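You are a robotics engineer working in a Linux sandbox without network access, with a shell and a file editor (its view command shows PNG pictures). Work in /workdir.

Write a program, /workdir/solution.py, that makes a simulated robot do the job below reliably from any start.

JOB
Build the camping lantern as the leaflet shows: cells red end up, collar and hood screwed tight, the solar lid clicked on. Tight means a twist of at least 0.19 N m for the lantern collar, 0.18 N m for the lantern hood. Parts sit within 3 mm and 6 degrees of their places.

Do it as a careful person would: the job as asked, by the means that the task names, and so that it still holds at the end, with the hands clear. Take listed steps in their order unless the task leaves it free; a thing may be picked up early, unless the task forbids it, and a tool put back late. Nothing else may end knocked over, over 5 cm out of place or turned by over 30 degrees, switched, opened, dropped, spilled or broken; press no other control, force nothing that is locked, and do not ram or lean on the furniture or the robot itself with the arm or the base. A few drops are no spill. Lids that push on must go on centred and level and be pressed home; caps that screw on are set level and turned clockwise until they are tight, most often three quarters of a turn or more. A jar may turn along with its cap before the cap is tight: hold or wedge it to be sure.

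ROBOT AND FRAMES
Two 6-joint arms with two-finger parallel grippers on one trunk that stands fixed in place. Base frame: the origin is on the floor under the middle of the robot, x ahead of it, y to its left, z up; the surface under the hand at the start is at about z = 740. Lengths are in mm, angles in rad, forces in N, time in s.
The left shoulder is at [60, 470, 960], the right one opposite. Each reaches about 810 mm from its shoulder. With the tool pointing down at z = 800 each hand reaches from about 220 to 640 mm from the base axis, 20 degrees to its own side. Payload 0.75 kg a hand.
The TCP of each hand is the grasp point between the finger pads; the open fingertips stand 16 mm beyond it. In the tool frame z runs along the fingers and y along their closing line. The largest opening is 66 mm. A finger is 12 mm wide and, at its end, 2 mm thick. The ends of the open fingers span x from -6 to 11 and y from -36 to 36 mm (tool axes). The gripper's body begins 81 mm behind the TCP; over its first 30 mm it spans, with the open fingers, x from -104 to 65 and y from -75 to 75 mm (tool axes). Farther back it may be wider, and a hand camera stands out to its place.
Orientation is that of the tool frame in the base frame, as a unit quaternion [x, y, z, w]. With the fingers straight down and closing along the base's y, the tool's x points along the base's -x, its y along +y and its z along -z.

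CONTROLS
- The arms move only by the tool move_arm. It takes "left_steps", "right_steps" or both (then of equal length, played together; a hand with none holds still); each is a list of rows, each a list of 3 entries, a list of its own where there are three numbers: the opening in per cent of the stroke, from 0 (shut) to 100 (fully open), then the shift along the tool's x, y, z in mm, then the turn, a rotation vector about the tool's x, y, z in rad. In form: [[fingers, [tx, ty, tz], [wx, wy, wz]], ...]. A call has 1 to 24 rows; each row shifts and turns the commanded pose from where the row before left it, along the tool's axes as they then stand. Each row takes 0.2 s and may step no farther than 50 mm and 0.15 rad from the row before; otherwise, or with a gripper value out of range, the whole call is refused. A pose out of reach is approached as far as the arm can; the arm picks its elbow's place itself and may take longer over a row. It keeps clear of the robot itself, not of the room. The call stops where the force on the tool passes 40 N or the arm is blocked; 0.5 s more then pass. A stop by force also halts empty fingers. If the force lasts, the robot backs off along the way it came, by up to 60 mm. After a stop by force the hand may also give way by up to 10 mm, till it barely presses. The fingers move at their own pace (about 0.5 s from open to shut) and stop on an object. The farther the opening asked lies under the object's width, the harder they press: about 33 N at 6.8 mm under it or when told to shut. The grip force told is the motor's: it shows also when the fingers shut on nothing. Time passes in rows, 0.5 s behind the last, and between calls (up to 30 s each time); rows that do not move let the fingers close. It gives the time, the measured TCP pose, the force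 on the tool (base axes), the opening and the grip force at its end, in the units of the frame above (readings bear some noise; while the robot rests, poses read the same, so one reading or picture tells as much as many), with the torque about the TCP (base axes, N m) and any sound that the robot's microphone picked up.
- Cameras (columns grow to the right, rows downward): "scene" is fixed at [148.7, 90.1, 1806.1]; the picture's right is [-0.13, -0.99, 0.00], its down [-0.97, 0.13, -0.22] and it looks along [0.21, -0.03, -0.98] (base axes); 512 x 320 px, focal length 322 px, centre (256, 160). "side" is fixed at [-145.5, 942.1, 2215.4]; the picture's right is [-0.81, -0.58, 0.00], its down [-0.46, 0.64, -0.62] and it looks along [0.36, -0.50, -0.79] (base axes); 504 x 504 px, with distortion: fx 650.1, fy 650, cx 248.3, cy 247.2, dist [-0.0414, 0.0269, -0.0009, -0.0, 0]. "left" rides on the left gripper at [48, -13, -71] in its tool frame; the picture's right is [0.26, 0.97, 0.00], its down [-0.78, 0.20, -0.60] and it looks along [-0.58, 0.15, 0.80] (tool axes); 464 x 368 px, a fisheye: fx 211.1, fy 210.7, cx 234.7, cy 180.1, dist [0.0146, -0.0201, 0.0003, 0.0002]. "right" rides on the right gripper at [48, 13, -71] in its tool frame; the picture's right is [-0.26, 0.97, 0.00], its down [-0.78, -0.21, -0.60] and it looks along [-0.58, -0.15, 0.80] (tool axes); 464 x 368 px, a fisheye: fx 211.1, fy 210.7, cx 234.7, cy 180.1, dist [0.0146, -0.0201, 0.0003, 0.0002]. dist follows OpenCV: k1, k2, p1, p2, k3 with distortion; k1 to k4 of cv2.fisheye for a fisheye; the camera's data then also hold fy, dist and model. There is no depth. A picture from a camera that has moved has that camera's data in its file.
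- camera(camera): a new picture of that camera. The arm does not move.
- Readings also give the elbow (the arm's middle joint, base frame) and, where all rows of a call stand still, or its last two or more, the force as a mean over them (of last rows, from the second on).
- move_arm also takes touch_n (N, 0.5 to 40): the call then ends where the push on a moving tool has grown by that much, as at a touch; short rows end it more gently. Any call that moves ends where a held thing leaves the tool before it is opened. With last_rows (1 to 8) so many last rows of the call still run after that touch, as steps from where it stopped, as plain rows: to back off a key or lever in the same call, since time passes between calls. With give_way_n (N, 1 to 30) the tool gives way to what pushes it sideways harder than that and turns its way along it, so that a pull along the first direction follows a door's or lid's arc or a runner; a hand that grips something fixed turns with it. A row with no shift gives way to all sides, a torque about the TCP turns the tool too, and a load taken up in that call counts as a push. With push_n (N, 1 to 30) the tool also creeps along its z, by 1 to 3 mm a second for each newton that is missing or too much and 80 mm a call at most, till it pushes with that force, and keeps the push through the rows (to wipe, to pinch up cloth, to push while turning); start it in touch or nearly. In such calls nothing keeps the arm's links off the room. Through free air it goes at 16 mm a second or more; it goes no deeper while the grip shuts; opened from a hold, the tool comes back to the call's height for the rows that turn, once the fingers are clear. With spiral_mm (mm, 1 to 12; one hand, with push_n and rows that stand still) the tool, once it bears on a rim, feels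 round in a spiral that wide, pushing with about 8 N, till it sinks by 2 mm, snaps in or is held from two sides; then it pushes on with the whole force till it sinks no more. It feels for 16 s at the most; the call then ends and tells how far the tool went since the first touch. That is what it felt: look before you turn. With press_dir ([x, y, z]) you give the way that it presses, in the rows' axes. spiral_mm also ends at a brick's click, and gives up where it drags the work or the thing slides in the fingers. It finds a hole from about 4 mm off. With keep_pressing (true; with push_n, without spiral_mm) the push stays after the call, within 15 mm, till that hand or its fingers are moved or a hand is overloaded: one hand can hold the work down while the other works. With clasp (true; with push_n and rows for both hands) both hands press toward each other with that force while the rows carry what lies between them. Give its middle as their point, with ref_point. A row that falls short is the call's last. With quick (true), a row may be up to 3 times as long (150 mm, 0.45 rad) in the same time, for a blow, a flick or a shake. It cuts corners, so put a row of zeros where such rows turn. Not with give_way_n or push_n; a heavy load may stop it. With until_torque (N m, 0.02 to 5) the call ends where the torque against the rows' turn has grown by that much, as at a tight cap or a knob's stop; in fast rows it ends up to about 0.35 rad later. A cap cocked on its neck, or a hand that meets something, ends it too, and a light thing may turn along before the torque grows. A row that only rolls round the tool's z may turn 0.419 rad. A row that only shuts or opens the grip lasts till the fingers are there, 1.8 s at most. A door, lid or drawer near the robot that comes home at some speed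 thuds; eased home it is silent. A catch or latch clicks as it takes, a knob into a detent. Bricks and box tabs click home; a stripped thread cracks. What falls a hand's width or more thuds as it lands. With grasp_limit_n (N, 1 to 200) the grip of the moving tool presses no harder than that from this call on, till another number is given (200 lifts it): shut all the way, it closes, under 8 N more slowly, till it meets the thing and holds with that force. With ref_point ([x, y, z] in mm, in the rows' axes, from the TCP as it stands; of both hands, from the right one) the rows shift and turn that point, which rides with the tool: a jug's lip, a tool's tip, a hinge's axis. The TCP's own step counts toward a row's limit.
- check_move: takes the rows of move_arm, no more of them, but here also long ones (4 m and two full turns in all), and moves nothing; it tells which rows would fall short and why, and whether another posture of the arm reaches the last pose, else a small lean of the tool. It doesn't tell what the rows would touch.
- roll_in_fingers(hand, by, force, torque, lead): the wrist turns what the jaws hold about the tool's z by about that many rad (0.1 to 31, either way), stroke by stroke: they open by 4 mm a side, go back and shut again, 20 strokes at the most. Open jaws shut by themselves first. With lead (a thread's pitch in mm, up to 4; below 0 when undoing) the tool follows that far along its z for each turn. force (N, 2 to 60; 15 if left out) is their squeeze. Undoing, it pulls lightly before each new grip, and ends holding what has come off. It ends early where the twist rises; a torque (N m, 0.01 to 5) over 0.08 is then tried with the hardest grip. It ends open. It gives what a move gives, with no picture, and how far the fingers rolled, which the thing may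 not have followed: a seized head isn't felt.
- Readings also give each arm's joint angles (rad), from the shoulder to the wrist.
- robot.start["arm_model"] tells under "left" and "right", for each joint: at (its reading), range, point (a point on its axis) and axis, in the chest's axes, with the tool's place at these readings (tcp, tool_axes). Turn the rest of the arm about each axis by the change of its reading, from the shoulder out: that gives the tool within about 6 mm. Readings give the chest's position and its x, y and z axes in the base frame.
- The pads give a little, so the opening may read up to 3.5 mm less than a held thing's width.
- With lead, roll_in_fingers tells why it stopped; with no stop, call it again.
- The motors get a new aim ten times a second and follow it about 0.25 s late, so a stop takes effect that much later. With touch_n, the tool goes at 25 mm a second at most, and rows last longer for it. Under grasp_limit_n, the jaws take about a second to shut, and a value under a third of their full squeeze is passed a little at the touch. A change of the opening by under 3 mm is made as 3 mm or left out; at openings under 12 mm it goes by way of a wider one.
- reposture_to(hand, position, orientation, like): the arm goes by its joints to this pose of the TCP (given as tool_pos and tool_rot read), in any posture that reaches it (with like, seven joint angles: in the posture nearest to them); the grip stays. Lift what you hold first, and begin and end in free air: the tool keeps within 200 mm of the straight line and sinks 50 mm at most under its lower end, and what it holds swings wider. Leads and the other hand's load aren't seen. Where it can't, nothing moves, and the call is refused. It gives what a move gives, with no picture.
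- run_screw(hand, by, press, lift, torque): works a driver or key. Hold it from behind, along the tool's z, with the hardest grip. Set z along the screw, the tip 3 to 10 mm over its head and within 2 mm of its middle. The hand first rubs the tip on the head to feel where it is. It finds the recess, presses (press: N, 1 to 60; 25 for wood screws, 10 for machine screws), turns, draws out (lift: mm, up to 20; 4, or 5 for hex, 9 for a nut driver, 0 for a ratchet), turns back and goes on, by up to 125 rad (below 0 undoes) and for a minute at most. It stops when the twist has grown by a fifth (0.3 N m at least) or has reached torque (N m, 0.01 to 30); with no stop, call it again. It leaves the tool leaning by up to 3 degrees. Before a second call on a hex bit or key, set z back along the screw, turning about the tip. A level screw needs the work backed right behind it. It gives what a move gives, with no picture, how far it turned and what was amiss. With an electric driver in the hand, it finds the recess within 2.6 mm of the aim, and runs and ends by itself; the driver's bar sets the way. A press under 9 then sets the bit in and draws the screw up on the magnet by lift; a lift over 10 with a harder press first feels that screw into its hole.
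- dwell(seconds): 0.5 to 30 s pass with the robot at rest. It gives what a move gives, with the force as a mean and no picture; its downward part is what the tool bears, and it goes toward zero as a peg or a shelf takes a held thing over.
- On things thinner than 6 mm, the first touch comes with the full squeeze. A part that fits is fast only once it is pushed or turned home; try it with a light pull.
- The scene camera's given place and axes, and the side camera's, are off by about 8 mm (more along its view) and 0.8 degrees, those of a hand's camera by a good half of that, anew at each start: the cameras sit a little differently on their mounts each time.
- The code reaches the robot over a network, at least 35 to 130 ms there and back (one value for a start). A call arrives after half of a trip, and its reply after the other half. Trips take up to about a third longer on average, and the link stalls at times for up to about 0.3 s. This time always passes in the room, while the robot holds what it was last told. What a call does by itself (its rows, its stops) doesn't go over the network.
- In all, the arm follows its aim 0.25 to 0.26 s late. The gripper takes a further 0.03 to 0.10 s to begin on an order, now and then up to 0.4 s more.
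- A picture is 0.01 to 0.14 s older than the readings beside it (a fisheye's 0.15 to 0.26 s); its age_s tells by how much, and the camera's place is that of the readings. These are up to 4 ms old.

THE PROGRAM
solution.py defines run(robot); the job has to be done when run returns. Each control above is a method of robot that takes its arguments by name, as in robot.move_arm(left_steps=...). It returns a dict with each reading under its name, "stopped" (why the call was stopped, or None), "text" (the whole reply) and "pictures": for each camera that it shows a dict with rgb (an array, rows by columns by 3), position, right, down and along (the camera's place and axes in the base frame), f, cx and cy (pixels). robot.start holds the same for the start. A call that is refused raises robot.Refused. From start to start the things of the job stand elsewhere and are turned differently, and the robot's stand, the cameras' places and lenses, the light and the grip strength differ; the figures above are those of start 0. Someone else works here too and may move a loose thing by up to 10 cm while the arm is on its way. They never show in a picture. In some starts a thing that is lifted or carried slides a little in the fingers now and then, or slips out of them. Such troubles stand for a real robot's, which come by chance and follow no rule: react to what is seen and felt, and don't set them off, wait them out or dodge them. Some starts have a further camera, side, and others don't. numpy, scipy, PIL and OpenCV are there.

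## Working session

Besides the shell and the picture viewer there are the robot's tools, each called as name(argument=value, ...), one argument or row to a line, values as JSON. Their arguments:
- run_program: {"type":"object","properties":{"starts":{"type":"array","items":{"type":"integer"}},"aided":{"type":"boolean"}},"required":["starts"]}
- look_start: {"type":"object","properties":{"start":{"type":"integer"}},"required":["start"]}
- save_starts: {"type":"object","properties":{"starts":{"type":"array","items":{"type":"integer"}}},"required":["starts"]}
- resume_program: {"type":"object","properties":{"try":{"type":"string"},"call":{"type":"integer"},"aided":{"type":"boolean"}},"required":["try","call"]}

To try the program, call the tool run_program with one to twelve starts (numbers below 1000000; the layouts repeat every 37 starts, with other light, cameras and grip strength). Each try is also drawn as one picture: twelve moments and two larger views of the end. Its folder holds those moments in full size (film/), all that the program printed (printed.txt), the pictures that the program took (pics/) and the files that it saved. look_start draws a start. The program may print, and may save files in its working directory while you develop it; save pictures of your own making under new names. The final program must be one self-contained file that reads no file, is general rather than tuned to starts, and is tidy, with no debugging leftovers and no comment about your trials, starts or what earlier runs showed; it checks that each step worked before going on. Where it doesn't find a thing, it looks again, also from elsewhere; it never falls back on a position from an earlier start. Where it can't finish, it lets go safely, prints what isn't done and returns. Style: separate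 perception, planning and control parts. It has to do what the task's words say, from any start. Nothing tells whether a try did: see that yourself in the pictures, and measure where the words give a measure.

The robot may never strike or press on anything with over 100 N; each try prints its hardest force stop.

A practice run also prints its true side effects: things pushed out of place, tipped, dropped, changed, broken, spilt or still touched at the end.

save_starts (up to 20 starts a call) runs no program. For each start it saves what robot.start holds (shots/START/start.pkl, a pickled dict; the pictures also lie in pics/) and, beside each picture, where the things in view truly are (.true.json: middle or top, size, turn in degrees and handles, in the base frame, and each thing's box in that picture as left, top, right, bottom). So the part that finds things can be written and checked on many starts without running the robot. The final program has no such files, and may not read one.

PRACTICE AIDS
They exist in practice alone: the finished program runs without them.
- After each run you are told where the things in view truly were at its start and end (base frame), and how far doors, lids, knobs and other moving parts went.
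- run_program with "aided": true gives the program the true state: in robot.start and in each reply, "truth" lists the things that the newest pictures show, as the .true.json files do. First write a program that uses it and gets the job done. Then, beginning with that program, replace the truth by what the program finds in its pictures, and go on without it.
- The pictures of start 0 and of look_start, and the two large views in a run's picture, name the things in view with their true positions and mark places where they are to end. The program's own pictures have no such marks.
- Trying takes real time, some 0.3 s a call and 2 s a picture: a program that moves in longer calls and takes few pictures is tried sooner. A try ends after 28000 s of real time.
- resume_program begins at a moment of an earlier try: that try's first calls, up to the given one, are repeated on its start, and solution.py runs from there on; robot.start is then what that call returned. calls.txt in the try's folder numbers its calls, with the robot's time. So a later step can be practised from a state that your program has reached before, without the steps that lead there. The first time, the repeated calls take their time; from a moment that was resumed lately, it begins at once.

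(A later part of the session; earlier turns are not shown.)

```bash
cd /workdir && cat src/c_vision.py
```

```text
from b_shapes import *  # build:drop


# ======================================================================================
# Perception: pictures, and fitting shapes to them
# ======================================================================================

class View:
    """A picture of a hand's fisheye camera, with the arm's state at that moment."""

    def __init__(self, picture, model, q, gap, held=None):
        rgb = picture["rgb"].astype(np.float32)
        coarse = rgb[::3, ::3]
        mat = coarse[tint(coarse, "mat") > 0.9]
        if len(mat) > 600:
            model.balance = MAT_COLOUR / np.median(mat, 0)
        self.rgb = rgb * model.balance.astype(np.float32)
        self.focal = np.array([picture["f"], picture["fy"]])
        self.centre = np.array([picture["cx"], picture["cy"]])
        self.bend = np.r_[picture["dist"][::-1], 1]
        self.model, self.q, self.gap, self.held = model, q, gap, held
        self.place()

    def place(self):
        """Takes the camera's pose from the arm's model, and marks the pixels that show the room."""
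        self.tool = self.model.forward(self.q)
        self.jacobian = self.model.chain.jacobian(self.q + self.model.errors[:6])[1]
        self.pose = self.tool @ self.model.mount
        free = np.zeros(self.rgb.shape[:2], np.uint8)
        cv2.circle(free, tuple(int(c) for c in self.centre), int(self.focal[0] * 1.05), 1, -1)
        for sign in (1, -1):
            corners = self.pixels(self.model.mount.inv()((FINGER_SECTIONS + (0, self.gap / 2, 0)) * (1, sign, 1)))
            for pair in zip(corners, corners[1:]):
                cv2.fillConvexPoly(free, cv2.convexHull(np.concatenate(pair).round().astype(np.int32)), 0)
        self.free = cv2.erode(free, np.ones((5, 5), np.uint8), borderValue=0)

    def pixels(self, points):
        """Where points, given in the camera's axes, lie in the picture."""
        off = np.maximum(norm(points[..., :2]), 1e-9)
        angle = np.minimum(np.arctan2(off, points[..., 2]), 1.6)
        return points[..., :2] * (angle * np.polyval(self.bend, angle ** 2) / off)[..., None] * self.focal + self.centre

    def project(self, points):
        return self.pixels(self.pose.inv()(points))

    def rays(self, pixels):
        flat = (np.asarray(pixels, float) - self.centre) / self.focal
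        angle = off = np.maximum(norm(flat), 1e-9)
        for _ in range(5):
            angle = off / np.polyval(self.bend, angle ** 2)
        return np.concatenate([flat * (np.sin(angle) / off)[..., None], np.cos(angle)[..., None]], -1) @ self.pose.R.T

    def on_level(self, pixels, z):
        """Where the pixels' sight lines meet a level."""
        rays = self.rays(pixels)
        return self.pose.p + rays * ((z - self.pose.p[2]) / np.minimum(rays[..., 2:], -1e-3))

    def sample(self, pixels, image=None):
        image = self.rgb if image is None else image
        count = pixels.size // 2
        grid = np.resize(pixels.astype(np.float32), (count // 64 + 1, 64, 2))
        values = cv2.remap(image, grid, None, cv2.INTER_LINEAR).reshape(-1, *image.shape[2:])
        return values[:count].reshape(pixels.shape[:-1] + image.shape[2:])

    def shows(self, points, things=(), through_glass=True):
        """Whether points are in the picture, and neither behind a finger nor behind one of the things."""
        shown = self.sample(self.project(points), self.free) > 0
        for thing in things:
            if not (thing.shape.clear and through_glass):
                local = thing.pose.inv()
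                shown &= ~thing.shape.hit(local(self.pose.p), local(points))
        if self.held and not (self.held.shape.clear and through_glass):
            local = (self.tool @ self.held.pose).inv()
            shown &= ~self.held.shape.hit(local(self.pose.p), local(points), margin=1.2)
        return shown

    def across(self, points, tangents, inward):
        """The pixels of edge points, and the directions that lead out across the edges."""
        pixels = self.project(points)
        along = unit(self.project(points + 0.01 * tangents) - pixels)
        normals = np.c_[along[:, 1], -along[:, 0]]
        into = ((self.project(points + 0.01 * inward) - pixels) * normals).sum(1)
        return pixels, normals * np.where(into > 0, -1, 1)[:, None]

    def seek_edges(self, pixels, normals, colour, reach):
        """Seeks along the normals where the colour ends. Gives how far out that is, and whether it was found."""
        steps = np.arange(-reach - 2, reach + 2.01, 0.5)
        level = tint(self.sample(pixels[:, None] + normals[:, None] * steps[:, None]), colour)
        sums = np.cumsum(np.pad(level, ((0, 0), (1, 0))), 1)
        at = np.arange(4, len(steps) - 4)
        drop = (sums[:, at] - sums[:, at - 4] - sums[:, at + 5] + sums[:, at + 1]) / 4
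        best = np.argmax(np.tanh(drop) - 0.15 * (steps[at] / reach) ** 2, 1)
        offsets = steps[at][best]
        window = np.arange(-2.5, 2.51, 0.25)
        for _ in range(2):
            light = self.sample(pixels[:, None] + normals[:, None] * (offsets[:, None] + window)[..., None]) ** 1.5
            outside = light[:, -4:].mean(1, keepdims=True)
            contrast = light[:, :4].mean(1, keepdims=True) - outside
            share = ((light - outside) * contrast).sum(-1) / ((contrast ** 2).sum(-1) + 1e-3)
            offsets = offsets + np.clip((np.clip(share[:, 3:-3], -0.2, 1.2) - 0.5).sum(1) / 4, -0.7, 0.7)
        return offsets, drop[np.arange(len(pixels)), best] > 0.45

    def seek_rim(self, pixels, normals, widths, reach):
        """Seeks along the normals for the middle of a pale line that is so many pixels wide."""
        def level(offsets):
            return tint(self.sample(pixels[:, None] + normals[:, None] * offsets[..., None]), "rim")

        steps, flank = np.arange(-reach, reach + 0.01, 0.5), widths[:, None] / 2 + 1.8
        crest = level(steps) - np.maximum(level(steps - flank), level(steps + flank))
        best = np.argmax(np.tanh(crest) - 0.15 * (steps / reach) ** 2, 1)
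        offsets, window = steps[best], np.linspace(-1, 1, 17) * flank
        for _ in range(2):
            light = level(offsets[:, None] + window)
            light = np.maximum(light - light[:, [0, -1]].max(1, keepdims=True), 1e-6)
            offsets = offsets + (light * window).sum(1) / light.sum(1)
        return offsets, crest[np.arange(len(pixels)), best] > 0.3

    def edges_of(self, thing, things, reach):
        """Matches a thing's edges: their points, the pixels found, the normals and whether each was found."""
        points, tangents, inward, colours, outline = thing.shape.edges(thing.pose.inv()(self.pose.p))
        points, tangents, inward = thing.pose(points), tangents @ thing.pose.R.T, inward @ thing.pose.R.T
        keep = self.shows(points, things) if len(points) else np.zeros(0, bool)
        for other in things:
            local = other.pose.inv()
            alike = outline & np.isin(colours, other.shape.colours) & (colours != "rim")
            keep &= ~(alike & other.shape.hit(local(self.pose.p), local(points), beyond=True))
        points, colours = points[keep], colours[keep]
        pixels, normals = self.across(points, tangents[keep], inward[keep])
        found = np.zeros(len(points), bool)
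        for colour in set(colours):
            these = colours == colour
            if colour == "rim":
                widths = 2 * self.focal[0] / norm(points[these] - self.pose.p)
                offsets, found[these] = self.seek_rim(pixels[these], normals[these], widths, reach)
            else:
                offsets, found[these] = self.seek_edges(pixels[these], normals[these], colour, reach)
            pixels[these] += normals[these] * offsets[:, None]
        return points, pixels, normals, found

    def share(self, points, colour, things=()):
        """How much of what shows at the points has the colour; nan where too few of them show."""
        shown = self.shows(points, things)
        return tint(self.sample(self.project(points[shown])), colour).mean() if shown.sum() > 2 else np.nan

    def likeness(self, thing, things=()):
        """How well the worst of a thing's colours shows where it should."""
        points, normals, colours = thing.shape.skin
        points = thing.pose(points)
        front = (normals @ thing.pose.R.T * unit(self.pose.p - points)).sum(1) > 0.35
        shares = [self.share(points[front & (colours == colour)], colour, [thing, *things])
                  for colour in set(colours[front]) - {"", "rim"}]
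        return min((share for share in shares if np.isfinite(share)), default=float(thing.shape.clear))


class Fit:
    """The pose of a rigid group of things that best explains the edges in some views.

    The things' poses are given in the group's frame. That frame is sought near `start`, with `spread` as the
    doubt about its shift and turn. It stands in the base frame, or in the tool's frame with `in_hand`.
    """

    EDGE_NOISE = 0.8

    def __init__(self, views, things, start, spread, reaches=(6, 3, 2), others=(), in_hand=False):
        self.pose = start
        prior = np.diag(1 / np.array(spread, float) ** 2)
        for reach in reaches:
            misses, slopes, found = (np.concatenate(column) for column in zip(
                *(self._misses(view, things, others, reach, view.tool if in_hand else Pose()) for view in views)))
            pull, step = prior @ start.twist_to(self.pose), np.zeros(6)
            for _ in range(5):
                weights = found / (1 + ((misses + slopes @ step) / (reach / 4)) ** 2) / self.EDGE_NOISE ** 2
                information = slopes.T @ (slopes * weights[:, None]) + prior
                step = -np.linalg.solve(information, slopes.T @ (weights * misses) + pull)
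            self.pose = self.pose.nudged(step)
        self.misses = (misses + slopes @ step)[found]
        self.matched, self.expected = int((np.abs(self.misses) < 1.0).sum()), len(found)
        self.support = self.matched / max(self.expected, 12)
        self.doubt = np.sqrt(np.diag(np.linalg.inv(information)))

    def _misses(self, view, things, others, reach, parent):
        """How far the edges lie off, how that changes with the group's pose, and which were found at all."""
        placed = [thing.within(parent @ self.pose) for thing in things]
        points, pixels, normals, found = (np.concatenate(column) for column in zip(
            *(view.edges_of(thing, [*placed, *others], reach) for thing in placed)))
        shifted = view.project(points + np.r_[np.zeros((1, 3)), parent.R.T * 0.01][:, None])
        misses = ((shifted - pixels) * normals).sum(-1)
        slopes = (misses[1:] - misses[0]).T / 0.01
        return misses[0], np.c_[slopes, np.cross(parent.inv()(points) - self.pose.p, slopes)], found


def fit_mount(model, views):
    """Finds how the camera sits on the hand, from the edges of the fingers at several openings."""
    nominal, spread = model.mount, np.array([4, 4, 4, 0.005, 0.005, 0.005])
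    twist = np.zeros(6)
    for reach in (30, 30, 20, 10, 5, 2):
        matches = []
        for view in views:
            edges = []
            for (first, last, inward, *least), sign in itertools.product(FINGER_EDGES, (1, -1)):
                if view.gap >= least[int(sign * nominal.p[1] > 0)]:
                    line = np.linspace(first, last, 4 + int(norm(np.subtract(first, last)) / 6))
                    line = (line + (0, view.gap / 2, 0)) * (1, sign, 1)
                    edges += [(point, unit(line[-1] - line[0]), inward) for point in line]
            points, tangents, inward = np.array(edges).transpose(1, 0, 2)
            view.pose = nominal.nudged(twist)
            pixels, normals = view.across(points, tangents, inward)
            offsets, found = view.seek_edges(pixels, normals, "black", reach)
            matches.append((points[found], (pixels + normals * offsets[:, None])[found], normals[found]))
        points, pixels, normals = (np.concatenate(column) for column in zip(*matches))
        for _ in range(4):
            misses = np.array([((views[0].pixels(nominal.nudged(twist + step).inv()(points)) - pixels) * normals).sum(1)
                               for step in np.r_[np.zeros((1, 6)), np.eye(6) * 1e-5]])
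            slopes = (misses[1:] - misses[0]).T / 1e-5
            weights = 1 / ((reach / 5) ** 2 + misses[0] ** 2)
            twist -= np.linalg.solve(slopes.T @ (slopes * weights[:, None]) + np.diag(spread ** -2.0),
                                     slopes.T @ (weights * misses[0]) + twist / spread ** 2)
    model.mount = nominal.nudged(twist)
    return np.median(np.abs(misses[0])) < 0.5


class ArmModel:
    """Where an arm's tool and camera truly are, given its readings."""

    SPREAD = np.array([0.015, 0.015, 0.02, 0.035, 0.035, 0.04, 6, 6, 4])

    def __init__(self, start, side):
        self.chain = Chain(start, side)
        self.errors = np.zeros(9)
        self.balance = np.ones(3)
        picture = start["pictures"][side]
        axes = Rotation.from_matrix(np.array([picture["right"], picture["down"], picture["along"]]).T)
        self.mount = self.chain.tool.inv() @ Pose(picture["position"], axes.as_matrix())

    def forward(self, q):
        return self.chain.forward(q + self.errors[:6]).shifted(self.errors[6:])

    def inverse(self, pose, q):
        q = self.chain.inverse(pose.shifted(-self.errors[6:]), q + self.errors[:6])
        return None if q is None else q - self.errors[:6]

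    def slack(self, pose):
        """How much farther the arm could well stretch."""
        return self.chain.reach - self.chain.stretch(pose.shifted(-self.errors[6:]))

    def posture(self, pose):
        """The joint angles that give a true pose, or None where it is out of reach."""
        if self.slack(pose) < -9:
            return None
        q = self.inverse(pose, self.chain.guess(pose))
        return q if q is not None and self.chain.allows(q) else None
```

```bash
cd /workdir && cat src/d_scene.py src/e_planning.py
```

```text
from c_vision import *  # build:drop

# ======================================================================================
# Perception: finding the parts, and calibrating the arms on them
# ======================================================================================

GRID_STEP = 4.0
GRID = np.stack(np.meshgrid(np.arange(180, 820, GRID_STEP), np.arange(-680, 680, GRID_STEP), TABLE,
                            indexing="ij"), -1)[:, :, 0]
SIGHT = 560.0
# What gives a standing part away: a colour, at a height, between two radii.
MARKS = {"foot": ("green", 35, 20, 27), "cell": ("red", 45, 0, 7), "collar": ("yellow", 30, 0, 28),
         "tower": ("white", 40, 3, 9), "globe": ("rim", 60, 24, 27), "cone": ("white", 18, 4, 26),
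         "hood": ("green", 14, 0, 28), "lid": ("yellow", 8, 19, 26)}
# How far a guess may be off, in shift and in turn.
UNCALIBRATED = (20, 20, 15, 0.02, 0.02, 0.5)
LEVEL = (20, 20, 15, 0.002, 0.002, 0.5)
ON_TABLE = (8, 8, 0.3, 0.002, 0.002, 0.5)


def ring(radius, count=36):
    return heading(np.linspace(0, 2 * np.pi, count, endpoint=False)) * radius


def marked_places(view, colour, height, inner, outer):
    """The places on the table over which a picture shows a ring or disc of a colour."""
    image = tint(view.rgb, colour)
    if colour == "rim":
        image = ramp(cv2.morphologyEx(cv2.blur(image, (2, 2)), cv2.MORPH_TOPHAT, np.ones((7, 7))), 0.2, 0.7)
    places, pixels = (cv2.resize(grid, None, fx=2, fy=2) for grid in (GRID, view.project(GRID + UP * height)))
    steps = np.arange(-20, 21) * GRID_STEP / 2
    radii = np.hypot(*np.meshgrid(steps, steps))
    mark, surround = (radii >= inner) & (radii <= outer), (radii > outer + 2) & (radii < outer + 10)
    score = cv2.filter2D(view.sample(pixels, image * view.free), -1, mark / mark.sum() - surround / surround.sum())
    peaks = (score == cv2.dilate(score, np.ones((15, 15)))) & (score > 0.25)
    places = places[peaks][np.argsort(-score[peaks])]
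    return places[norm(places - view.pose.p) < SIGHT][:10]


class Sighting:
    """A part as one picture shows it near a guess, and how sure that is."""

    def __init__(self, view, guess, spread, others=(), reaches=(8, 8, 5, 3, 2), turns=3):
        shape, bare = guess.shape, [Thing(guess.kind, Pose())]
        turns = np.arange(turns) / turns * shape.period if shape.period else [0]
        fit = max((Fit([view], bare, guess.pose @ Pose(R=rot(UP * turn)), spread, reaches, others) for turn in turns),
                  key=lambda fit: fit.matched)
        thing = Thing(guess.kind, fit.pose)
        self.view, self.kind, self.fit, self.seen = view, guess.kind, fit, view.pose.inv() @ fit.pose
        support = fit.support
        if self.kind == "cell" and view.share(thing.pose.p + ring(16), "mat", [thing]) < 0.5:
            support = min(support * 1.6, 0.9)  # its grey end doesn't stand out from the rack
        self.score = support * view.likeness(thing, others) * (view.shows(thing.points, others).mean() > 0.5)

    @property
    def thing(self):
        return Thing(self.kind, self.view.pose @ self.seen)

    @property
    def place(self):
        """Where the part stands, if it stands on the table."""
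        thing = self.thing
        way = thing.middle - self.view.pose.p
        return thing.pose.p + way * (TABLE - thing.pose.p[2]) / way[2] * thing.upright

    @property
    def sharpness(self):
        """Scales a miss by what the picture can tell: much across the line of sight, and little along it."""
        way = self.thing.middle - self.view.pose.p
        across, along = 0.15 + 0.0015 * norm(way), 4e-4 * norm(way) ** 2 / np.sqrt(SHAPES[self.kind].radius)
        return rot(swing(-UP, unit(way))).T / np.array([[across], [across], [along]])


def apart(sightings):
    """Of sightings that claim the same spot, the best."""
    kept = []
    for sighting in sorted(sightings, key=lambda sighting: -sighting.score):
        if not any(sighting.thing.overlaps(other.thing) for other in kept):
            kept.append(sighting)
    return kept


def on_mat(view, thing):
    """Whether mat shows round a thing, as it doesn't round the leaflet's drawings."""
    return view.share(thing.middle * (1, 1, 0) + UP * TABLE + ring(thing.shape.radius + 24), "mat", [thing]) > 0.3


def standing_parts(view, kinds, spread, others=()):
    """Sightings of the upright parts of these kinds in a picture."""
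    found = []
    for kind in kinds:
        for place in marked_places(view, *MARKS[kind]):
            guess = Thing(kind, Pose(place))
            if on_mat(view, guess) and (kind == "foot" or view.likeness(guess) > 0.25):
                sighting = Sighting(view, guess, spread, others)
                if sighting.score > 0.5 and norm(sighting.thing.pose.p - place) < 0.14 * norm(place - view.pose.p):
                    found.append(sighting)
    return apart(found)


def lying_parts(view, kind, others):
    """Sightings of parts of a kind that lie on their side."""
    colour, along, radius = MARKS[kind][0], {"cell": 44, "tower": 20}[kind], SHAPES[kind].radius
    found = []
    for place in marked_places(view, "pale" if kind == "tower" else colour, radius, 0, radius):
        guesses = [Thing(kind, Pose(place + UP * radius - way * along, rot(swing(UP, way)))) for way in ring(1, 48)]
        guess = max(guesses, key=view.likeness)
        if view.likeness(guess) > 0.5 and on_mat(view, guess):
            found.append(Sighting(view, guess, ON_TABLE, others))
    return apart([sighting for sighting in found if sighting.score > 0.55])


def clusters(sightings, gate):
    """Sorts sightings of standing parts into groups that are of one part each."""
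    places = np.array([sighting.place for sighting in sightings]).reshape(-1, 3)
    kinds = np.array([sighting.kind for sighting in sightings])
    near = (norm(places[:, None] - places) < gate) & (kinds[:, None] == kinds)
    groups = []
    while near.any():
        members = near[near.sum(1).argmax()].copy()
        groups.append(list(itertools.compress(sightings, members)))
        near[members], near[:, members] = False, False
    return groups


def adjust(models, groups, slack):
    """Sets the arms' errors so that each part is seen in one place on the table. Gives the parts."""
    middles = np.array([np.median([sighting.thing.middle for sighting in group], 0) for group in groups])
    rises = np.array([Thing(group[0].kind, Pose()).middle for group in groups])
    spread = np.r_[np.tile(ArmModel.SPREAD, len(models)),
                   np.ravel([(1e3, 1e3, 3 if group[0].kind == "cell" else 0.3) for group in groups])]
    first = 9 * len(models)
    for _ in range(6):
        rows, misses = [], []
        for index, group in enumerate(groups):
            for sighting in group:
                view, middle, scale = sighting.view, sighting.thing.middle, sighting.sharpness
                row, at = np.zeros((3, len(spread))), 9 * models.index(view.model)
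                row[:, at:at + 9] = np.c_[np.c_[scale, np.cross(middle - view.tool.p, scale)] @ view.jacobian, scale]
                row[:, first + 3 * index:first + 3 * index + 3] = -scale
                rows.append(row)
                misses.append(scale @ (middle - middles[index]))
        misses, rows = np.array(misses), np.concatenate(rows)
        weights = np.repeat(1 / (1 + (norm(misses) / slack) ** 2), 3)
        off = np.r_[np.ravel([model.errors for model in models]), np.ravel((middles - rises - TABLE) * UP)]
        step = -np.linalg.solve(rows.T @ (rows * weights[:, None]) + np.diag(spread ** -2.0),
                                rows.T @ (weights * misses.ravel()) + off / spread ** 2)
        for model, change in zip(models, step[:first].reshape(-1, 9)):
            model.errors = model.errors + change
        middles += step[first:].reshape(-1, 3)
        for view in {sighting.view for group in groups for sighting in group}:
            view.place()
    return [Thing(group[0].kind, Pose(place, max(group, key=lambda sighting: sighting.score).thing.pose.levelled().R))
            for group, place in zip(groups, middles - rises)]


def calibrate(models, sightings):
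    """Finds the arms' errors from sightings of standing parts. Gives the parts, or None if too few were seen."""
    for gate, slack in ((50, 20), (25, 6), (12, 3), (6, 2)):
        if gate < 10:
            again = (Sighting(sighting.view, Thing(sighting.kind, sighting.thing.pose.levelled()), LEVEL,
                              reaches=(3, 2), turns=1) for sighting in sightings)
            sightings = [sighting for sighting in again if sighting.score > 0.55]
        groups = [group for group in clusters(sightings, gate)
                  if len(group) > 1 + (gate > 10) and (gate < 20 or group[0].kind != "cell")]
        if any(sum(sighting.view.model is model for group in groups for sighting in group) < 12 for model in models):
            return None
        things = adjust(models, groups, slack)
    return [thing for k, thing in enumerate(things) if not any(thing.overlaps(other) for other in things[:k])]


class Scene:
    """What is believed to be on the table: loose parts, the lantern so far, the leaflet and the bare mat."""

    LEAFLET = np.array([(0.45 * up, across, 0.89 * up) for up in range(0, 301, 15) for across in range(-210, 211, 15)])

    def __init__(self, views, things):
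        self.things, self.lantern = things, None
        self.looks, self.mat, self.white = np.zeros((3, *GRID.shape[:2]), np.float32)
        for view in views:
            view.place()
            self.chart(view)
        self.leaflet = self._leaflet()(self.LEAFLET)

    @property
    def everything(self):
        return self.things + (self.lantern.things if self.lantern else [])

    def chart(self, view):
        """Counts, for each place on the table, how often it was in sight, and showed mat or paper."""
        near = norm(GRID - view.pose.p) < SIGHT
        shown = view.shows(GRID[near], self.everything, through_glass=False)
        rgb = view.sample(view.project(GRID))[near]
        self.looks[near] += shown
        self.mat[near] += shown * (tint(rgb, "mat") > 0.6)
        self.white[near] += shown * tint(rgb, "white")

    def _leaflet(self):
        """The middle of the leaflet's lower edge: a line with mat before it and paper behind."""
        paper = (self.white - self.mat) / (self.looks + 0.5)
        steps = np.arange(-66, 67) * GRID_STEP
        x, y = np.meshgrid(steps, steps, indexing="ij")
        best = []
        for turn in np.arange(-30, 31, 2) * DEG:
            back, side = x * np.cos(turn) + y * np.sin(turn), np.abs(y * np.cos(turn) - x * np.sin(turn))
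            edge = (np.abs(back) < 12) * np.where(side < 210, np.sign(back), -0.5 * (side < 250))
            score = cv2.filter2D(paper, -1, edge, borderType=cv2.BORDER_CONSTANT) * (GRID[..., 0] > 450)
            best.append((score.max(), turn, score.argmax()))
        _, turn, index = max(best)
        return Pose(GRID.reshape(-1, 3)[index], rot(UP * turn))

    @property
    def bare(self):
        """Where there is mat, be it under a part."""
        bare = self.mat > 0.25 * self.looks
        for thing in self.everything:
            bare |= thing.distance(GRID + UP * thing.shape.radius * (not thing.upright)) < 7
        return cv2.medianBlur(bare.astype(np.uint8), 3) > 0

    def update(self, view):
        """Forgets the parts that a picture shows gone."""
        for thing in list(self.things):
            others = self.besides(thing)
            if norm(thing.middle - view.pose.p) < SIGHT and view.shows(thing.points, others).mean() > 0.7:
                if view.share(thing.points, "mat", others) > 0.6 and view.likeness(thing, others) < 0.3:
                    self.things.remove(thing)
        self.chart(view)

    def besides(self, thing):
        return [other for other in self.everything if other is not thing]

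    def locate(self, view, thing):
        """Corrects a part's pose from a close picture. Tells whether it is there."""
        spread = np.add(ON_TABLE, (0, 0, 1.0 * (thing.kind == "cell"), 0, 0, 0))
        sighting = Sighting(view, thing, spread, self.besides(thing), reaches=(14, 8, 4, 2))
        note("locate", thing.kind, sighting.score, sighting.fit.support, sighting.thing.pose.p - thing.pose.p)  # build:note
        if sighting.score > 0.5:
            thing.pose = sighting.thing.pose
        return sighting.score > 0.5

    def discover(self, views, kind):
        """Takes in the parts of a kind that at least two of the pictures show anew."""
        known, found = self.everything, []
        for view in views:
            found += standing_parts(view, [kind], ON_TABLE, known)
            if kind in ("cell", "tower"):
                found += lying_parts(view, kind, known)
        for group in clusters(found, 5):
            thing = max(group, key=lambda sighting: sighting.fit.matched).thing
            if len(group) > 1 and self.missing(kind) and thing.distance(self.leaflet).min() > 3:
                if not any(thing.overlaps(other) for other in self.everything):
                    self.things.append(thing)

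    def missing(self, kind):
        return sum(thing.kind == kind for thing in self.everything) < (3 if kind == "cell" else 1)


class Lantern:
    """The foot, and the parts that are on it, given in its frame."""

    def __init__(self, pose):
        self.pose, self.parts = pose, [Thing("foot", Pose())]

    @property
    def things(self):
        return [part.within(self.pose) for part in self.parts]

    @property
    def top(self):
        return TABLE + max(part.pose.p[2] + part.shape.height for part in self.parts)

    def locate(self, views):
        """Corrects the pose from pictures. Tells whether the lantern is there."""
        fit = Fit(views, self.parts, Pose(self.pose.p * (1, 1, 0) + UP * TABLE, self.pose.levelled().R), ON_TABLE, (12, 8, 4, 2))
        note("lantern", fit.support, fit.expected, self.pose.twist_to(fit.pose), fit.pose.p)  # build:note
        if fit.support > 0.4:
            self.pose = fit.pose
        return fit.support > 0.4
from d_scene import *  # build:drop

# ======================================================================================
# Planning
# ======================================================================================

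# How high over a part's underside the TCP takes it, and how high that underside sits in the lantern.
GRIP_HEIGHT = {"foot": 30, "cell": 42, "collar": 34, "tower": 33, "globe": 56, "cone": 27, "hood": 19.5, "lid": 18.8}
SEAT = {"cell": 5, "collar": 30, "tower": 66, "globe": 60, "cone": 106, "hood": 124, "lid": 138}
FULL_OPENING = 66.0
CEILING = TABLE + 260


def tool_pose(position, facing, lean=0.0):
    """The tool with its camera facing that way, and its fingers leaning that much ahead of straight down."""
    return Pose(position, rot(UP * facing) @ rot([0, -lean, 0]) @ np.diag([-1.0, 1.0, -1.0]))


def outward(model, place):
    """The direction from an arm's shoulder to a place."""
    return np.arctan2(*(place - model.chain.shoulder)[1::-1])


def opening_for(kind):
    return min(2 * SHAPES[kind].radius + 16, FULL_OPENING)


def hand_boxes(opening):
    """Boxes round a finger, the gripper's body and its camera mounts, as corners in the tool's axes, y mirrored."""
    y = opening / 2
    return np.array([((-5, y, 6), (10, y + 6, FINGERTIP)), ((-10, y + 1, -8), (13, y + 12, 6)),
                     ((-21, y + 2, -36), (19, y + 24, -8)), ((-28, y + 5, -75), (29, y + 40, -36)),
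                     ((-36, 0, -130), (36, 75, -78)), ((-104, 0, -140), (-30, 38, -76)),
                     ((30, 0, -120), (66, 32, -60)), ((-40, 0, -230), (40, 45, -130))], float)


class Obstacles:
    """Points on everything that a hand could meet."""

    RACK = 20.0

    def __init__(self, scene, things):
        low = GRID[~scene.bare & (scene.looks > 2)]
        self.points = np.concatenate([scene.leaflet, low + UP * self.RACK, *(thing.points for thing in things)])

    def clearance(self, tool, opening, held=None):
        """How far the hand, and what it holds, is from the nearest of them."""
        local = tool.inv()(self.points[norm(self.points - tool((0, 0, -50))) < 170])
        boxes, mirrored = hand_boxes(opening)[:, :, None], np.c_[local[:, 0], np.abs(local[:, 1]), local[:, 2]]
        gaps = norm(mirrored - np.clip(mirrored, boxes[:, 0], boxes[:, 1]))
        return min(gaps.min(initial=40), held.distance(local).min(initial=40) if held else 40)

    def crossing(self, start, goal, opening, held=None):
        """The lowest level at which the tool can cross from above one pose to above another."""
        way = start.twist_to(goal)
        level = max(start.p[2], goal.p[2])
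        for share in np.linspace(0, 1, int(norm(way[:2]) / 12 + norm(way[3:]) / 0.15) + 2):
            pose = start.nudged(way * share)
            while level < CEILING and self.clearance(Pose((*pose.p[:2], level), pose.R), opening, held) < 14:
                level += 6
        return level


class Grasp:
    """A way for one arm to take a part."""

    def __init__(self, model, thing, facing, lean):
        self.model, self.facing, self.lean = model, facing, lean
        pad = 0.0 if thing.kind in ("collar", "hood") else 2.0
        self.offset = tool_pose((0, 0, 0), facing, lean)((-pad, 0, 0)) - UP * FINGERTIP * (1 - np.cos(lean)) + UP * 6 * abs(np.sin(lean))

    def pose(self, thing):
        return tool_pose(thing.pose(UP * GRIP_HEIGHT[thing.kind]) + self.offset, self.facing, self.lean)


def hover_height(thing):
    """How high the TCP is while the fingertips are well over a part."""
    return thing.points[:, 2].max() + FINGERTIP + 18


def grasps(scene, models, thing, leans):
    """The ways to take a part, each with its cost, the best first."""
    obstacles, found = Obstacles(scene, scene.besides(thing)), []
    for model, turn, lean in itertools.product(models, range(0, 360, 60 if thing.shape.corners else 15), leans):
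        facing = turn * DEG + (np.arctan2(*thing.pose.R[1::-1, 1]) if thing.shape.corners else outward(model, thing.pose.p))
        grasp = Grasp(model, thing, facing, lean)
        pose = grasp.pose(thing)
        slack = model.slack(pose)
        if slack > 0:
            clearance = obstacles.clearance(pose, opening_for(thing.kind))
            twist = abs(wrap(facing - outward(model, pose.p)))
            if clearance > 0.5:
                grasp.cost = 20 * ramp(clearance, 12, 0) ** 2 + 6 * abs(lean) + 0.3 * twist ** 2 + 2 * ramp(slack, 20, 0)
                found.append(grasp)
    return (grasp for grasp in sorted(found, key=lambda grasp: grasp.cost) if grasp.model.posture(grasp.pose(thing)) is not None)


def free_room(scene, things):
    """For each place on the table, how far it is from where the mat ends or from one of the things."""
    room = cv2.distanceTransform(scene.bare.astype(np.uint8), cv2.DIST_L2, 5) * GRID_STEP
    benches = cv2.connectedComponents((room > 20).astype(np.uint8))[1]
    room[benches != np.bincount(benches[benches > 0]).argmax()] = 0
    for thing in things:
        room = np.minimum(room, norm((GRID - thing.middle)[..., :2]) - (thing.shape.radius if thing.upright else 35))
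    return room


def spare_reach(model, places, height):
    """How much farther than these places an arm reaches, with its tool upright at a height over the table."""
    wrists = places * (1, 1, 0) + UP * (TABLE + height + norm(model.chain.wrist))
    return model.chain.reach - norm(wrists - model.chain.shoulder - model.errors[6:])


def can_build(model, place):
    return spare_reach(model, place, 205) > 0


def choose_site(scene, models, foot):
    """Where to build: a roomy place that both arms reach, or else one of them."""
    room = free_room(scene, scene.besides(foot))
    spare = np.array([spare_reach(model, GRID, 205) for model in models])
    cost = (6 * ramp(room, 85, 45) ** 2 + 100 * ramp(room, 45, 25) + 4 * ramp(spare.min(0), 12, 6) + 200 * (spare.max(0) < 8)
            + np.abs(GRID[..., 1]) / 150 + norm(GRID - foot.pose.p) / 1000 + 200 * (spare.max(0) > 250)
            + (spare.min(0) < 8) * 2 * ramp(spare.max(0), 60, 8))
    return GRID.reshape(-1, 3)[cost.argmin()]


def relay_places(scene, thing, takers):
    """Places to set a part down for one of the arms to take it from straight above, the best first."""
    room = free_room(scene, scene.besides(thing)) - thing.shape.radius
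    spare = np.max([spare_reach(model, GRID, 120) for model in takers], 0)
    cost = 20 * ramp(room, 40, 10) ** 2 + 100 * (room < 10) + 100 * ((spare < 15) | (spare > 300)) + norm(GRID - thing.pose.p) / 100 + np.abs(GRID[..., 1]) / 200 + ramp(spare, 50, 15)
    for other in scene.besides(thing):
        if other.kind in ("foot", "collar"):
            cost += 10 * ramp(norm((GRID - other.pose.p)[..., :2]), 130, 90)
    for _ in range(40):
        place = GRID.reshape(-1, 3)[cost.argmin()]
        if cost.min() > 100:
            return
        yield place
        cost[norm(GRID - place) < 25] = np.inf


def placings(model, held, place, obstacles, now):
    """Poses of the tool that stand the held part on a place, the best first."""
    upright, found = (now @ held.pose).levelled().R, []
    for turn in np.arange(-180, 180, 15) * DEG:
        pose = Pose(place, rot(UP * turn) @ upright) @ held.pose.inv()
        if model.slack(pose) > 0 and model.posture(pose) is not None:
            clearance = obstacles.clearance(pose, opening_for(held.kind), held)
            twist = wrap(np.arctan2(*-pose.R[1::-1, 0]) - outward(model, place))
            if clearance > 4:
                found.append((20 * ramp(clearance, 14, 0) ** 2 + 0.2 * abs(turn) + 0.3 * twist ** 2, pose))
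    return [pose for _, pose in sorted(found, key=lambda entry: entry[0])]


class Search:
    """Where to feel next for a mouth that lies a little off from where it was seen."""

    OFFSETS = np.stack(np.meshgrid(*[np.arange(-5, 5.01, 0.2)] * 2), -1)

    def __init__(self, room):
        self.room = room
        self.odds = (1 + (norm(self.OFFSETS) / 1.3) ** 2) ** -2.5

    def best(self):
        return self.OFFSETS.reshape(-1, 2)[cv2.GaussianBlur(self.odds, (0, 0), 2.5).argmax()]

    def missed(self, offset):
        self.odds *= 1 - 0.85 * np.exp(-(norm(self.OFFSETS - offset) / self.room) ** 2)
```

```bash
cd /workdir && cat dev/rec.py tools/build.py tools/data.py tools/ed.py; grep -v "  go" runs/008_start7/notes.txt | cut -c1-200
```

```text
import pickle, traceback
class Recorder:
    def __init__(s, robot):
        s.robot, s.start, s.Refused, s.log = robot, robot.start, robot.Refused, []
    def __getattr__(s, name):
        def call(**kw):
            o = getattr(s.robot, name)(**kw)
            s.log.append((name, kw, {**o, 'pictures': {c: {k: v for k, v in p.items() if k != 'rgb'} for c, p in o.get('pictures', {}).items()}})); return o
        return call
_run = run
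REC = None
def note(*a):
    REC.notes.append((len(REC.log), ' '.join(str(np.round(x, 2)) if isinstance(x, (np.ndarray, float)) else str(x) for x in a)))
def run(robot):
    global REC
    np.set_printoptions(suppress=True, linewidth=200)
    REC = r = Recorder(robot); r.notes = []
    try:
        _run(r)
    except Exception:
        print(traceback.format_exc()[-900:])
    finally:
        if 'replay' not in robot.start:
            pickle.dump((dict(robot.start), r.log), open('log.pkl', 'wb'))
        open('notes.txt', 'w').write(''.join(f'{k} {t}\n' for k, t in r.notes))
import sys,glob
files=sorted(glob.glob('/workdir/src/[a-z]_*.py'))+sys.argv[1:]
parts=[''.join(l for l in open(f) if '# build:drop' not in l and (sys.argv[1:] or '# build:note' not in l)).strip('\n') for f in files]
open('/workdir/solution.py','w').write('\n\n\n'.join(parts)+'\n')
compile(open('/workdir/solution.py').read(),'solution.py','exec')
import sys; sys.path[:0]=['/workdir/src','/workdir/tools']
import pickle,glob,time,os
os.environ['OMP_NUM_THREADS']='1';os.environ['OPENBLAS_NUM_THREADS']='1'
from f_control import *
from lay import truth
from mont import mont
cv2.setNumThreads(1)
np.set_printoptions(suppress=True,linewidth=200,precision=2)
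STARTS=[13, 24, 33, 12, 7, 31, 23, 35, 34, 16, 28, 4]
def load(run):
    st,log=pickle.load(open(f'/workdir/runs/{run}/log.pkl','rb'))
    files=sorted((f for f in glob.glob(f'/workdir/runs/{run}/pics/*.png') if '/000_' not in f),key=lambda f:int(f.split('/')[-1].split('_')[0]))
    pics=[p for n,k,o in log for p in o.get('pictures',{}).values()]
    assert len(pics)<=len(files)
    for p,f in zip(pics,files[len(files)-len(pics):]): p['rgb']=cv2.imread(f)[...,::-1];p['file']=f
    return st,log
def views(run,mount=True):
    st,log=load(run)
    class R: start=st
    A={s:Arm(R,s) for s in SIDES};V=[]
    for k,(name,kw,o) in enumerate(log):
        if name=='camera':
            a=A[kw['camera']];a.read(last);V.append(View(o['pictures'][a.side],a.model,a.q,a.gap));V[-1].k=k+1;V[-1].side=a.side
        else: last=o
    if mount:
      for s in SIDES: fit_mount(A[s].model,[v for v in V if v.side==s][:4])
    for v in V: v.place()
    return A,V
def true_things(s):
    return [Thing(t['name'].split()[-1],Pose([*t['centre'][:2],t['foot_top_z'][0]],rot(UP*t['yaw']*DEG))) for t in truth(s%37) if t['name'].split()[-1] in SHAPES and 'torch' not in t['name'] and not t['tilt']]
def crop(v,ts,n=200,h=None,others=()):
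    ts=ts if isinstance(ts,list) else [ts];t=ts[0]
    uv=v.project(t.middle);h=(h or max(t.shape.radius*1.9,36))*211/norm(v.pose.p-t.middle);s=n/(2*h)
    A=np.array([[s,0,n/2-s*uv[0]],[0,s,n/2-s*uv[1]]]);im=cv2.warpAffine(v.rgb.clip(0,255).astype(np.uint8)[...,::-1],A,(n,n),flags=cv2.INTER_CUBIC)
    for t in ts:
        P,px,nr,f=v.edges_of(t,[*ts,*others],2)
        for u,ff in zip(v.project(P),f): cv2.circle(im,tuple((A@np.r_[u,1]).round().astype(int).tolist()),0 if n<250 else 1,(255,0,255) if ff else (255,0,0),-1)
    return im
def calibrated(s):
    _,err,G=[r for r in pickle.load(open('/workdir/tools/cal007.pkl','rb')) if r[0]==s][0]
    A,V=views(f'007_start{s}')
    for k,e in zip(SIDES,err): A[k].model.errors=e
    for v in V: v.place()
    return A,V,G
def sub(name,*pairs):
    import glob
    p=glob.glob(f'/workdir/src/{name}_*.py')[0] if len(name)==1 else name
    s=open(p).read()
    for a,b in zip(pairs[::2],pairs[1::2]):
        if isinstance(a,tuple):
            i=s.index(a[0]);j=s.index(a[1],i) if a[1] else len(s);s=s[:i]+b+s[j:]
        else:
            assert s.count(a)==1,(s.count(a),a);s=s.replace(a,b)
    open(p,'w').write(s)
108 things cone[438. -45. 740.] lid[532.  49. 740.] cell[462. 228. 741.] foot[383. 100. 740.] globe[ 371. -146.  740.] hood[509. 169. 740.] collar[470. 370. 740.] tower[574. 257. 740.] cell[388. 326. 
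109 TAKE foot left [382.77  99.99 739.76] -48.91 0.0 0.0
112 locate foot 0.96045196 0.96 [-0.08  0.01 -0.28]
120 gap foot 55.4
122 held 0.83 173 [-0.11  0.08 28.34] [ 0.07 -0.04 28.09] [ 0.01 -0.   -1.  ]
123 SET foot [336.   0. 740.]
126 inhand 0.86 173 [-0.01  0.08  0.03 -0.13  0.02 -0.02] [0.09 0.11 0.09 0.   0.   0.  ]
130 rest -0.59
135 lantern 0.98 181 [-0.53  0.09 -0.4  -0.   -0.   -0.  ] [337.38  -2.26 739.6 ]
135 TAKE cell left [461.58 227.85 741.  ] -31.1 0.0 0.0
138 locate cell 0.8918919 0.89 [ 0.25  0.14 -1.04]
147 gap cell 12.5
149 held 0.7 40 [ 0.65  0.1  42.3 ] [ 1.7   0.03 42.35] [ 0.  0. -1.]
153 inhand 0.67 43 [ 0.1  -0.1   0.12  0.56  0.15 -0.  ] [0.27 0.17 0.62 0.01 0.01 0.05]
153 lantern 0.95 145 [0.1  0.15 0.19 0.   0.   0.01] [337.48  -2.11 739.79]
167 PECK cell [0. 0.] [ 1.03 -0.75 -3.19]
171 short 1.67
177 lantern 0.8 199 [ 2.27 -1.79  0.01  0.    0.   -0.11] [339.76  -3.9  739.79]
177 LEFT cell 0.57 [ 0.21 -0.18  3.79]
177 TAKE cell left [387.65 326.43 744.96] -23.68 0.0 0.25
180 locate cell 0.5973333 0.37 [ 0.74 -0.12 -1.26]
192 gap cell 12.5
194 held 0.26 42 [ 2.2   0.7  42.31] [ 2.22  0.03 42.25] [-0. -0. -1.]
198 inhand 0.82 40 [ 0.08 -0.42  0.3   0.19  0.46 -0.03] [0.24 0.15 0.58 0.   0.01 0.05]
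198 lantern 0.81 103 [-0.26  0.28  0.18 -0.    0.   -0.01] [339.49  -3.62 739.98]
217 PECK cell [0. 0.] [-0.   -0.62 -4.83]
221 short 2.62
227 lantern 0.65 246 [-0.18  0.12 -0.23  0.    0.   -0.  ] [339.31  -3.49 739.75]
227 LEFT cell 0.61 [ 0.16 -0.28  3.15]
227 TAKE cell left [311.09 411.8  741.21] -13.07 0.0 0.0
230 locate cell 0.9054054 0.91 [ 0.54 -0.02 -1.22]
238 gap cell 12.5
240 held 0.8 40 [ 1.86  0.04 41.48] [ 1.94 -0.04 41.38] [ 0.    0.01 -1.  ]
244 inhand 0.56 43 [-0.41  0.06  0.48  0.24  0.24 -0.06] [0.28 0.17 0.64 0.   0.01 0.05]
244 lantern 0.63 189 [-0.05 -0.24  0.38  0.    0.    0.  ] [339.26  -3.73 740.13]
264 PECK cell [0. 0.] [ 0.84 -1.52 -3.08]
268 short 0.82
274 lantern 0.55 251 [ 0.59 -1.29 -0.18 -0.   -0.    0.05] [339.85  -5.02 739.95]
274 LEFT cell 0.52 [-0.27 -0.31  3.19]
274 TAKE collar left [470.18 369.8  740.13] -13.74 0.0 0.0
277 locate collar 1.0 1.0 [-0.02 -0.06  0.34]
287 gap collar 57.0
289 held 0.82 110 [-0.33  0.07 34.04] [-0.18  0.12 34.19] [ 0. -0. -1.]
293 inhand 0.72 111 [-0.03 -0.04 -0.19 -0.21 -0.72 -0.08] [0.12 0.11 0.13 0.01 0.01 0.05]
293 lantern 0.47 200 [0.09 0.02 0.39 0.   0.   0.  ] [339.94  -5.01 740.34]
310 PECK collar [0. 0.] [ 0.09 -0.19 -4.82]
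311 short 5.03
312   bear 6 [339.83  -5.03 808.96] [-0.1  -0.17 -0.27] [ 1. -1.  4. -2. -4. 11.] roll 2.38 [ 1.1 -2.5 10.4] [0.18 0.16 0.07] 57.0 
315   bear 6 [339.95  -4.96 808.84] [-0.18 -0.11 -0.12] [ 0. -1.  3. -0. -3. 12.] roll 1.98 [-1.8  2.7  8.8] [ 0.09 -0.03  0.06] 57.0 
316   bear 6 [339.96  -4.89 808.59] [-0.34 -0.1  -0.25] [ 0. -1.  3. -1. -2.  9.] roll 1.57 [-2.9  3.8  8.7] [ 0.09 -0.02  0.09] 57.0 
317   bear 6 [340.08  -4.89 808.49] [-0.4   0.01 -0.09] [-0. -1.  3.  1. -2.  9.] roll 1.17 [0.3 0.9 8.2] [ 0.13 -0.06  0.08] 57.0 
320   bear 6 [340.21  -4.82 808.39] [-0.49  0.21 -0.02] [-1. -3.  5.  2. -4. 10.] roll 0.78 [-2.6  2.5  8.6] [ 0.15 -0.11  0.06] 57.0 
321   bear 6 [339.96  -4.55 808.31] [-0.93  0.22 -0.08] [-1. -5. 11.  3. -7.  8.] roll 0.38 [-1.9  1.9  7.3] [ 0.09 -0.1   0.08] 57.0 
322   bear 6 [340.06  -4.61 808.11] [-0.86  0.39 -0.2 ] [-1. -0.  1.  2.  3. 10.] roll -0.01 [-3.1  4.   9.2] [ 0.02 -0.2   0.1 ] 57.0 
325   bear 6 [340.27  -4.49 807.9 ] [-0.84  0.74 -0.12] [-2.  1. -2.  2.  7. 10.] roll -0.41 [-4.3  4.4  9.3] [ 0.   -0.17  0.06] 57.0 
326   bear 6 [340.6   -4.39 807.98] [-0.7   1.17  0.08] [ -3.   5. -10.   2.  15.  13.] roll -0.80 [-3.8  5.2  8.2] [-0.1  -0.21  0.09] 57.0 
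327   bear 6 [340.36  -4.46 807.66] [-0.68  1.   -0.32] [-2.  4. -7.  1. 11. 12.] roll -1.20 [-0.7  1.3  9.2] [-0.15 -0.21  0.09] 57.0 
330   bear 6 [340.66  -4.6  807.43] [-0.3   1.21 -0.23] [-3.  4. -6.  3.  8.  7.] roll -1.60 [-1.3  0.2 12.3] [-0.03 -0.19  0.07] 57.0 
331   bear 6 [340.82  -4.52 807.17] [-0.17  1.38 -0.26] [-3.  4. -7.  1.  8.  7.] roll -2.00 [ 1.3 -0.5 10.9] [ 0.01 -0.08  0.08] 57.0 
332   bear 6 [340.93  -4.72 807.02] [ 0.15  1.32 -0.15] [ -1.   5. -10.  -3.  11.  10.] roll -2.40 [ 0.8 -0.9 11.4] [-0.1   0.1   0.06] 57.0 
349   bear 6 [340.65  -4.7  807.46] [ 0.03  0.71 -0.27] [-2. -0.  2.  2. -2.  8.] roll 2.38 [ 1.9 -4.2 12.9] [0.25 0.32 0.08] 56.0 
352   bear 6 [340.62  -4.64 807.23] [-0.11  0.63 -0.24] [-2. -0.  1.  2. -1. 10.] roll 1.98 [ 0.1 -2.4  8.5] [0.16 0.19 0.05] 56.0 
353   bear 6 [340.32  -4.89 807.18] [-0.16  0.21 -0.05] [-1. -1.  2.  2. -1.  8.] roll 1.57 [-0.9 -0.2  8.7] [0.25 0.09 0.05] 56.0 
354   bear 6 [339.41  -5.11 806.97] [-0.54 -0.67 -0.21] [ 0. -2.  5.  2. -3.  8.] roll 1.17 [ 1.  -2.1  8.4] [0.34 0.04 0.08] 56.0 
357   bear 6 [339.17  -4.94 806.86] [-0.91 -0.75 -0.14] [ 1.  1. -2.  2.  7.  5.] roll 0.77 [-3.2  3.7  8.2] [ 0.12 -0.15  0.04] 56.0 
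358   bear 6 [339.04  -4.62 806.75] [-1.33 -0.61 -0.11] [ 0.  2. -3.  3. 10.  7.] roll 0.38 [-0.9  1.   9. ] [ 0.25 -0.06  0.06] 56.0 
359   bear 12 [339.05  -4.84 806.53] [-1.13 -0.72 -0.22] [ 1.  2. -3.  0.  9.  1.] roll 0.37 [-0.9 -0.1 15.6] [ 0.15 -0.36  0.01] 56.0 
360   bear 18 [338.34  -5.22 805.58] [-1.16 -1.52 -0.95] [ 3.  2. -1. -2.  6.  2.] roll 0.37 [ 0.2 -2.9 17.1] [0.24 0.   0.08] 56.0 
361   bear 24 [338.1   -5.28 805.33] [-1.23 -1.76 -0.25] [ 3. -1.  3. -1.  2.  2.] roll 0.37 [-0.5  0.  24.6] [ 0.07 -0.1   0.07] 55.7 
362   bear 24 [338.16  -5.38 805.25] [-1.12 -1.76 -0.08] [ 3. -1.  2. -1.  3. -0.] roll 0.37 [-2.2  1.9 22.2] [ 0.07 -0.1   0.08] 55.7 
363   bear 24 [338.19  -5.3  805.24] [-1.17 -1.69 -0.08] [ 3. -1.  2. -0.  3.  6.] roll 0.36 [-1.7  1.5 24.3] [ 0.1  -0.1   0.08] 55.7 
364   bear 24 [338.12  -5.25 805.21] [-1.25 -1.72 -0.11] [ 3. -1.  3.  0.  3.  1.] roll 0.34 [-0.6  0.7 24.8] [ 0.16 -0.06  0.04] 55.7 
365   bear 24 [338.2   -5.24 805.22] [-1.22 -1.64 -0.11] [ 3. -1.  3.  1.  3.  5.] roll 0.33 [-1.4  1.9 25. ] [ 0.11 -0.08  0.13] 55.7 
366   bear 24 [338.2   -5.3  805.16] [-1.17 -1.66 -0.17] [ 2. -1.  3.  2.  2.  1.] roll 0.31 [-1.2  0.2 24.6] [ 0.17 -0.08  0.13] 55.7 
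367   bear 24 [338.22  -5.21 805.13] [-1.24 -1.6  -0.19] [ 2. -1.  3.  2.  2.  7.] roll 0.30 [-1.1  0.1 26.3] [ 0.17 -0.08  0.06] 55.7 
368   bear 24 [338.23  -5.21 805.13] [-1.24 -1.59 -0.19] [ 2. -1.  3.  2.  2.  2.] roll 0.28 [-0.8  0.4 24.9] [ 0.11 -0.11  0.08] 55.7 
369   bear 24 [338.24  -5.22 805.15] [-1.23 -1.58 -0.18] [ 2. -2.  4.  2.  2.  8.] roll 0.28 [-2.   1.7 24.4] [ 0.1  -0.17  0.06] 55.7 
370   bear 24 [338.16  -5.17 805.14] [-1.32 -1.62 -0.19] [ 2. -1.  3.  2.  3.  1.] roll 0.25 [-0.3  0.4 24.7] [ 0.11 -0.14  0.09] 55.7 
371   bear 24 [338.2   -5.05 805.11] [-1.4  -1.52 -0.22] [ 2. -1.  3.  3.  3.  6.] roll 0.25 [-1.7  0.9 24.3] [ 0.11 -0.21  0.06] 55.7 
372   bear 24 [338.25  -4.96 805.1 ] [-1.45 -1.43 -0.23] [ 1. -1.  4.  4.  3.  3.] roll 0.23 [-1.1  1.3 23.8] [ 0.15 -0.19  0.07] 55.7 
373   bear 24 [338.25  -4.96 805.1 ] [-1.45 -1.42 -0.23] [ 1. -2.  4.  4.  3. -0.] roll 0.21 [-2.   0.6 23.9] [ 0.09 -0.18  0.1 ] 55.7 
374   bear 24 [338.24  -4.96 805.1 ] [-1.46 -1.43 -0.23] [ 1. -2.  4.  4.  2.  4.] roll 0.20 [-1.7  1.7 24.1] [ 0.1  -0.2   0.08] 55.7 
375   bear 0 [338.12  -5.05 805.42] [ 0.01 -0.15  0.32] [-0.  0. -2.  1.  2. -1.] roll 0.20 [-1.   1.4 -1. ] [-0.05 -0.13  0.01] 55.7 
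381 lantern 0.78 130 [-3.18  0.7   0.05 -0.   -0.   -0.  ] [336.76  -4.3  740.39]
381 LEFT collar 1.0 [-0.47  0.05 32.61]
381 TAKE tower left [574.48 257.4  740.03] 334.63 0.0 0.0
384 locate tower 0.8163937 0.88 [-0.25 -0.21  0.14]
395 gap tower 17.6
397 held 0.54 39 [ 3.95  0.46 33.34] [ 2.01 -0.07 33.36] [ 0.  0. -1.]
401 inhand 0.85 40 [ 2.64 -0.33 -1.32  0.04  2.37 -0.69] [0.23 0.17 0.48 0.   0.01 0.03]
401 lantern 0.85 72 [-0.54  0.49  0.02  0.    0.   -0.  ] [336.22  -3.81 740.41]
414 PECK tower [0. 0.] [-0.27  0.74 -5.95]
427 short 5.56
433 lantern 0.55 164 [ 0.18 -0.28 -0.03  0.   -0.    0.18] [336.4   -4.09 740.38]
433 LEFT tower 0.72 [-0.32  0.39 70.7 ]
```

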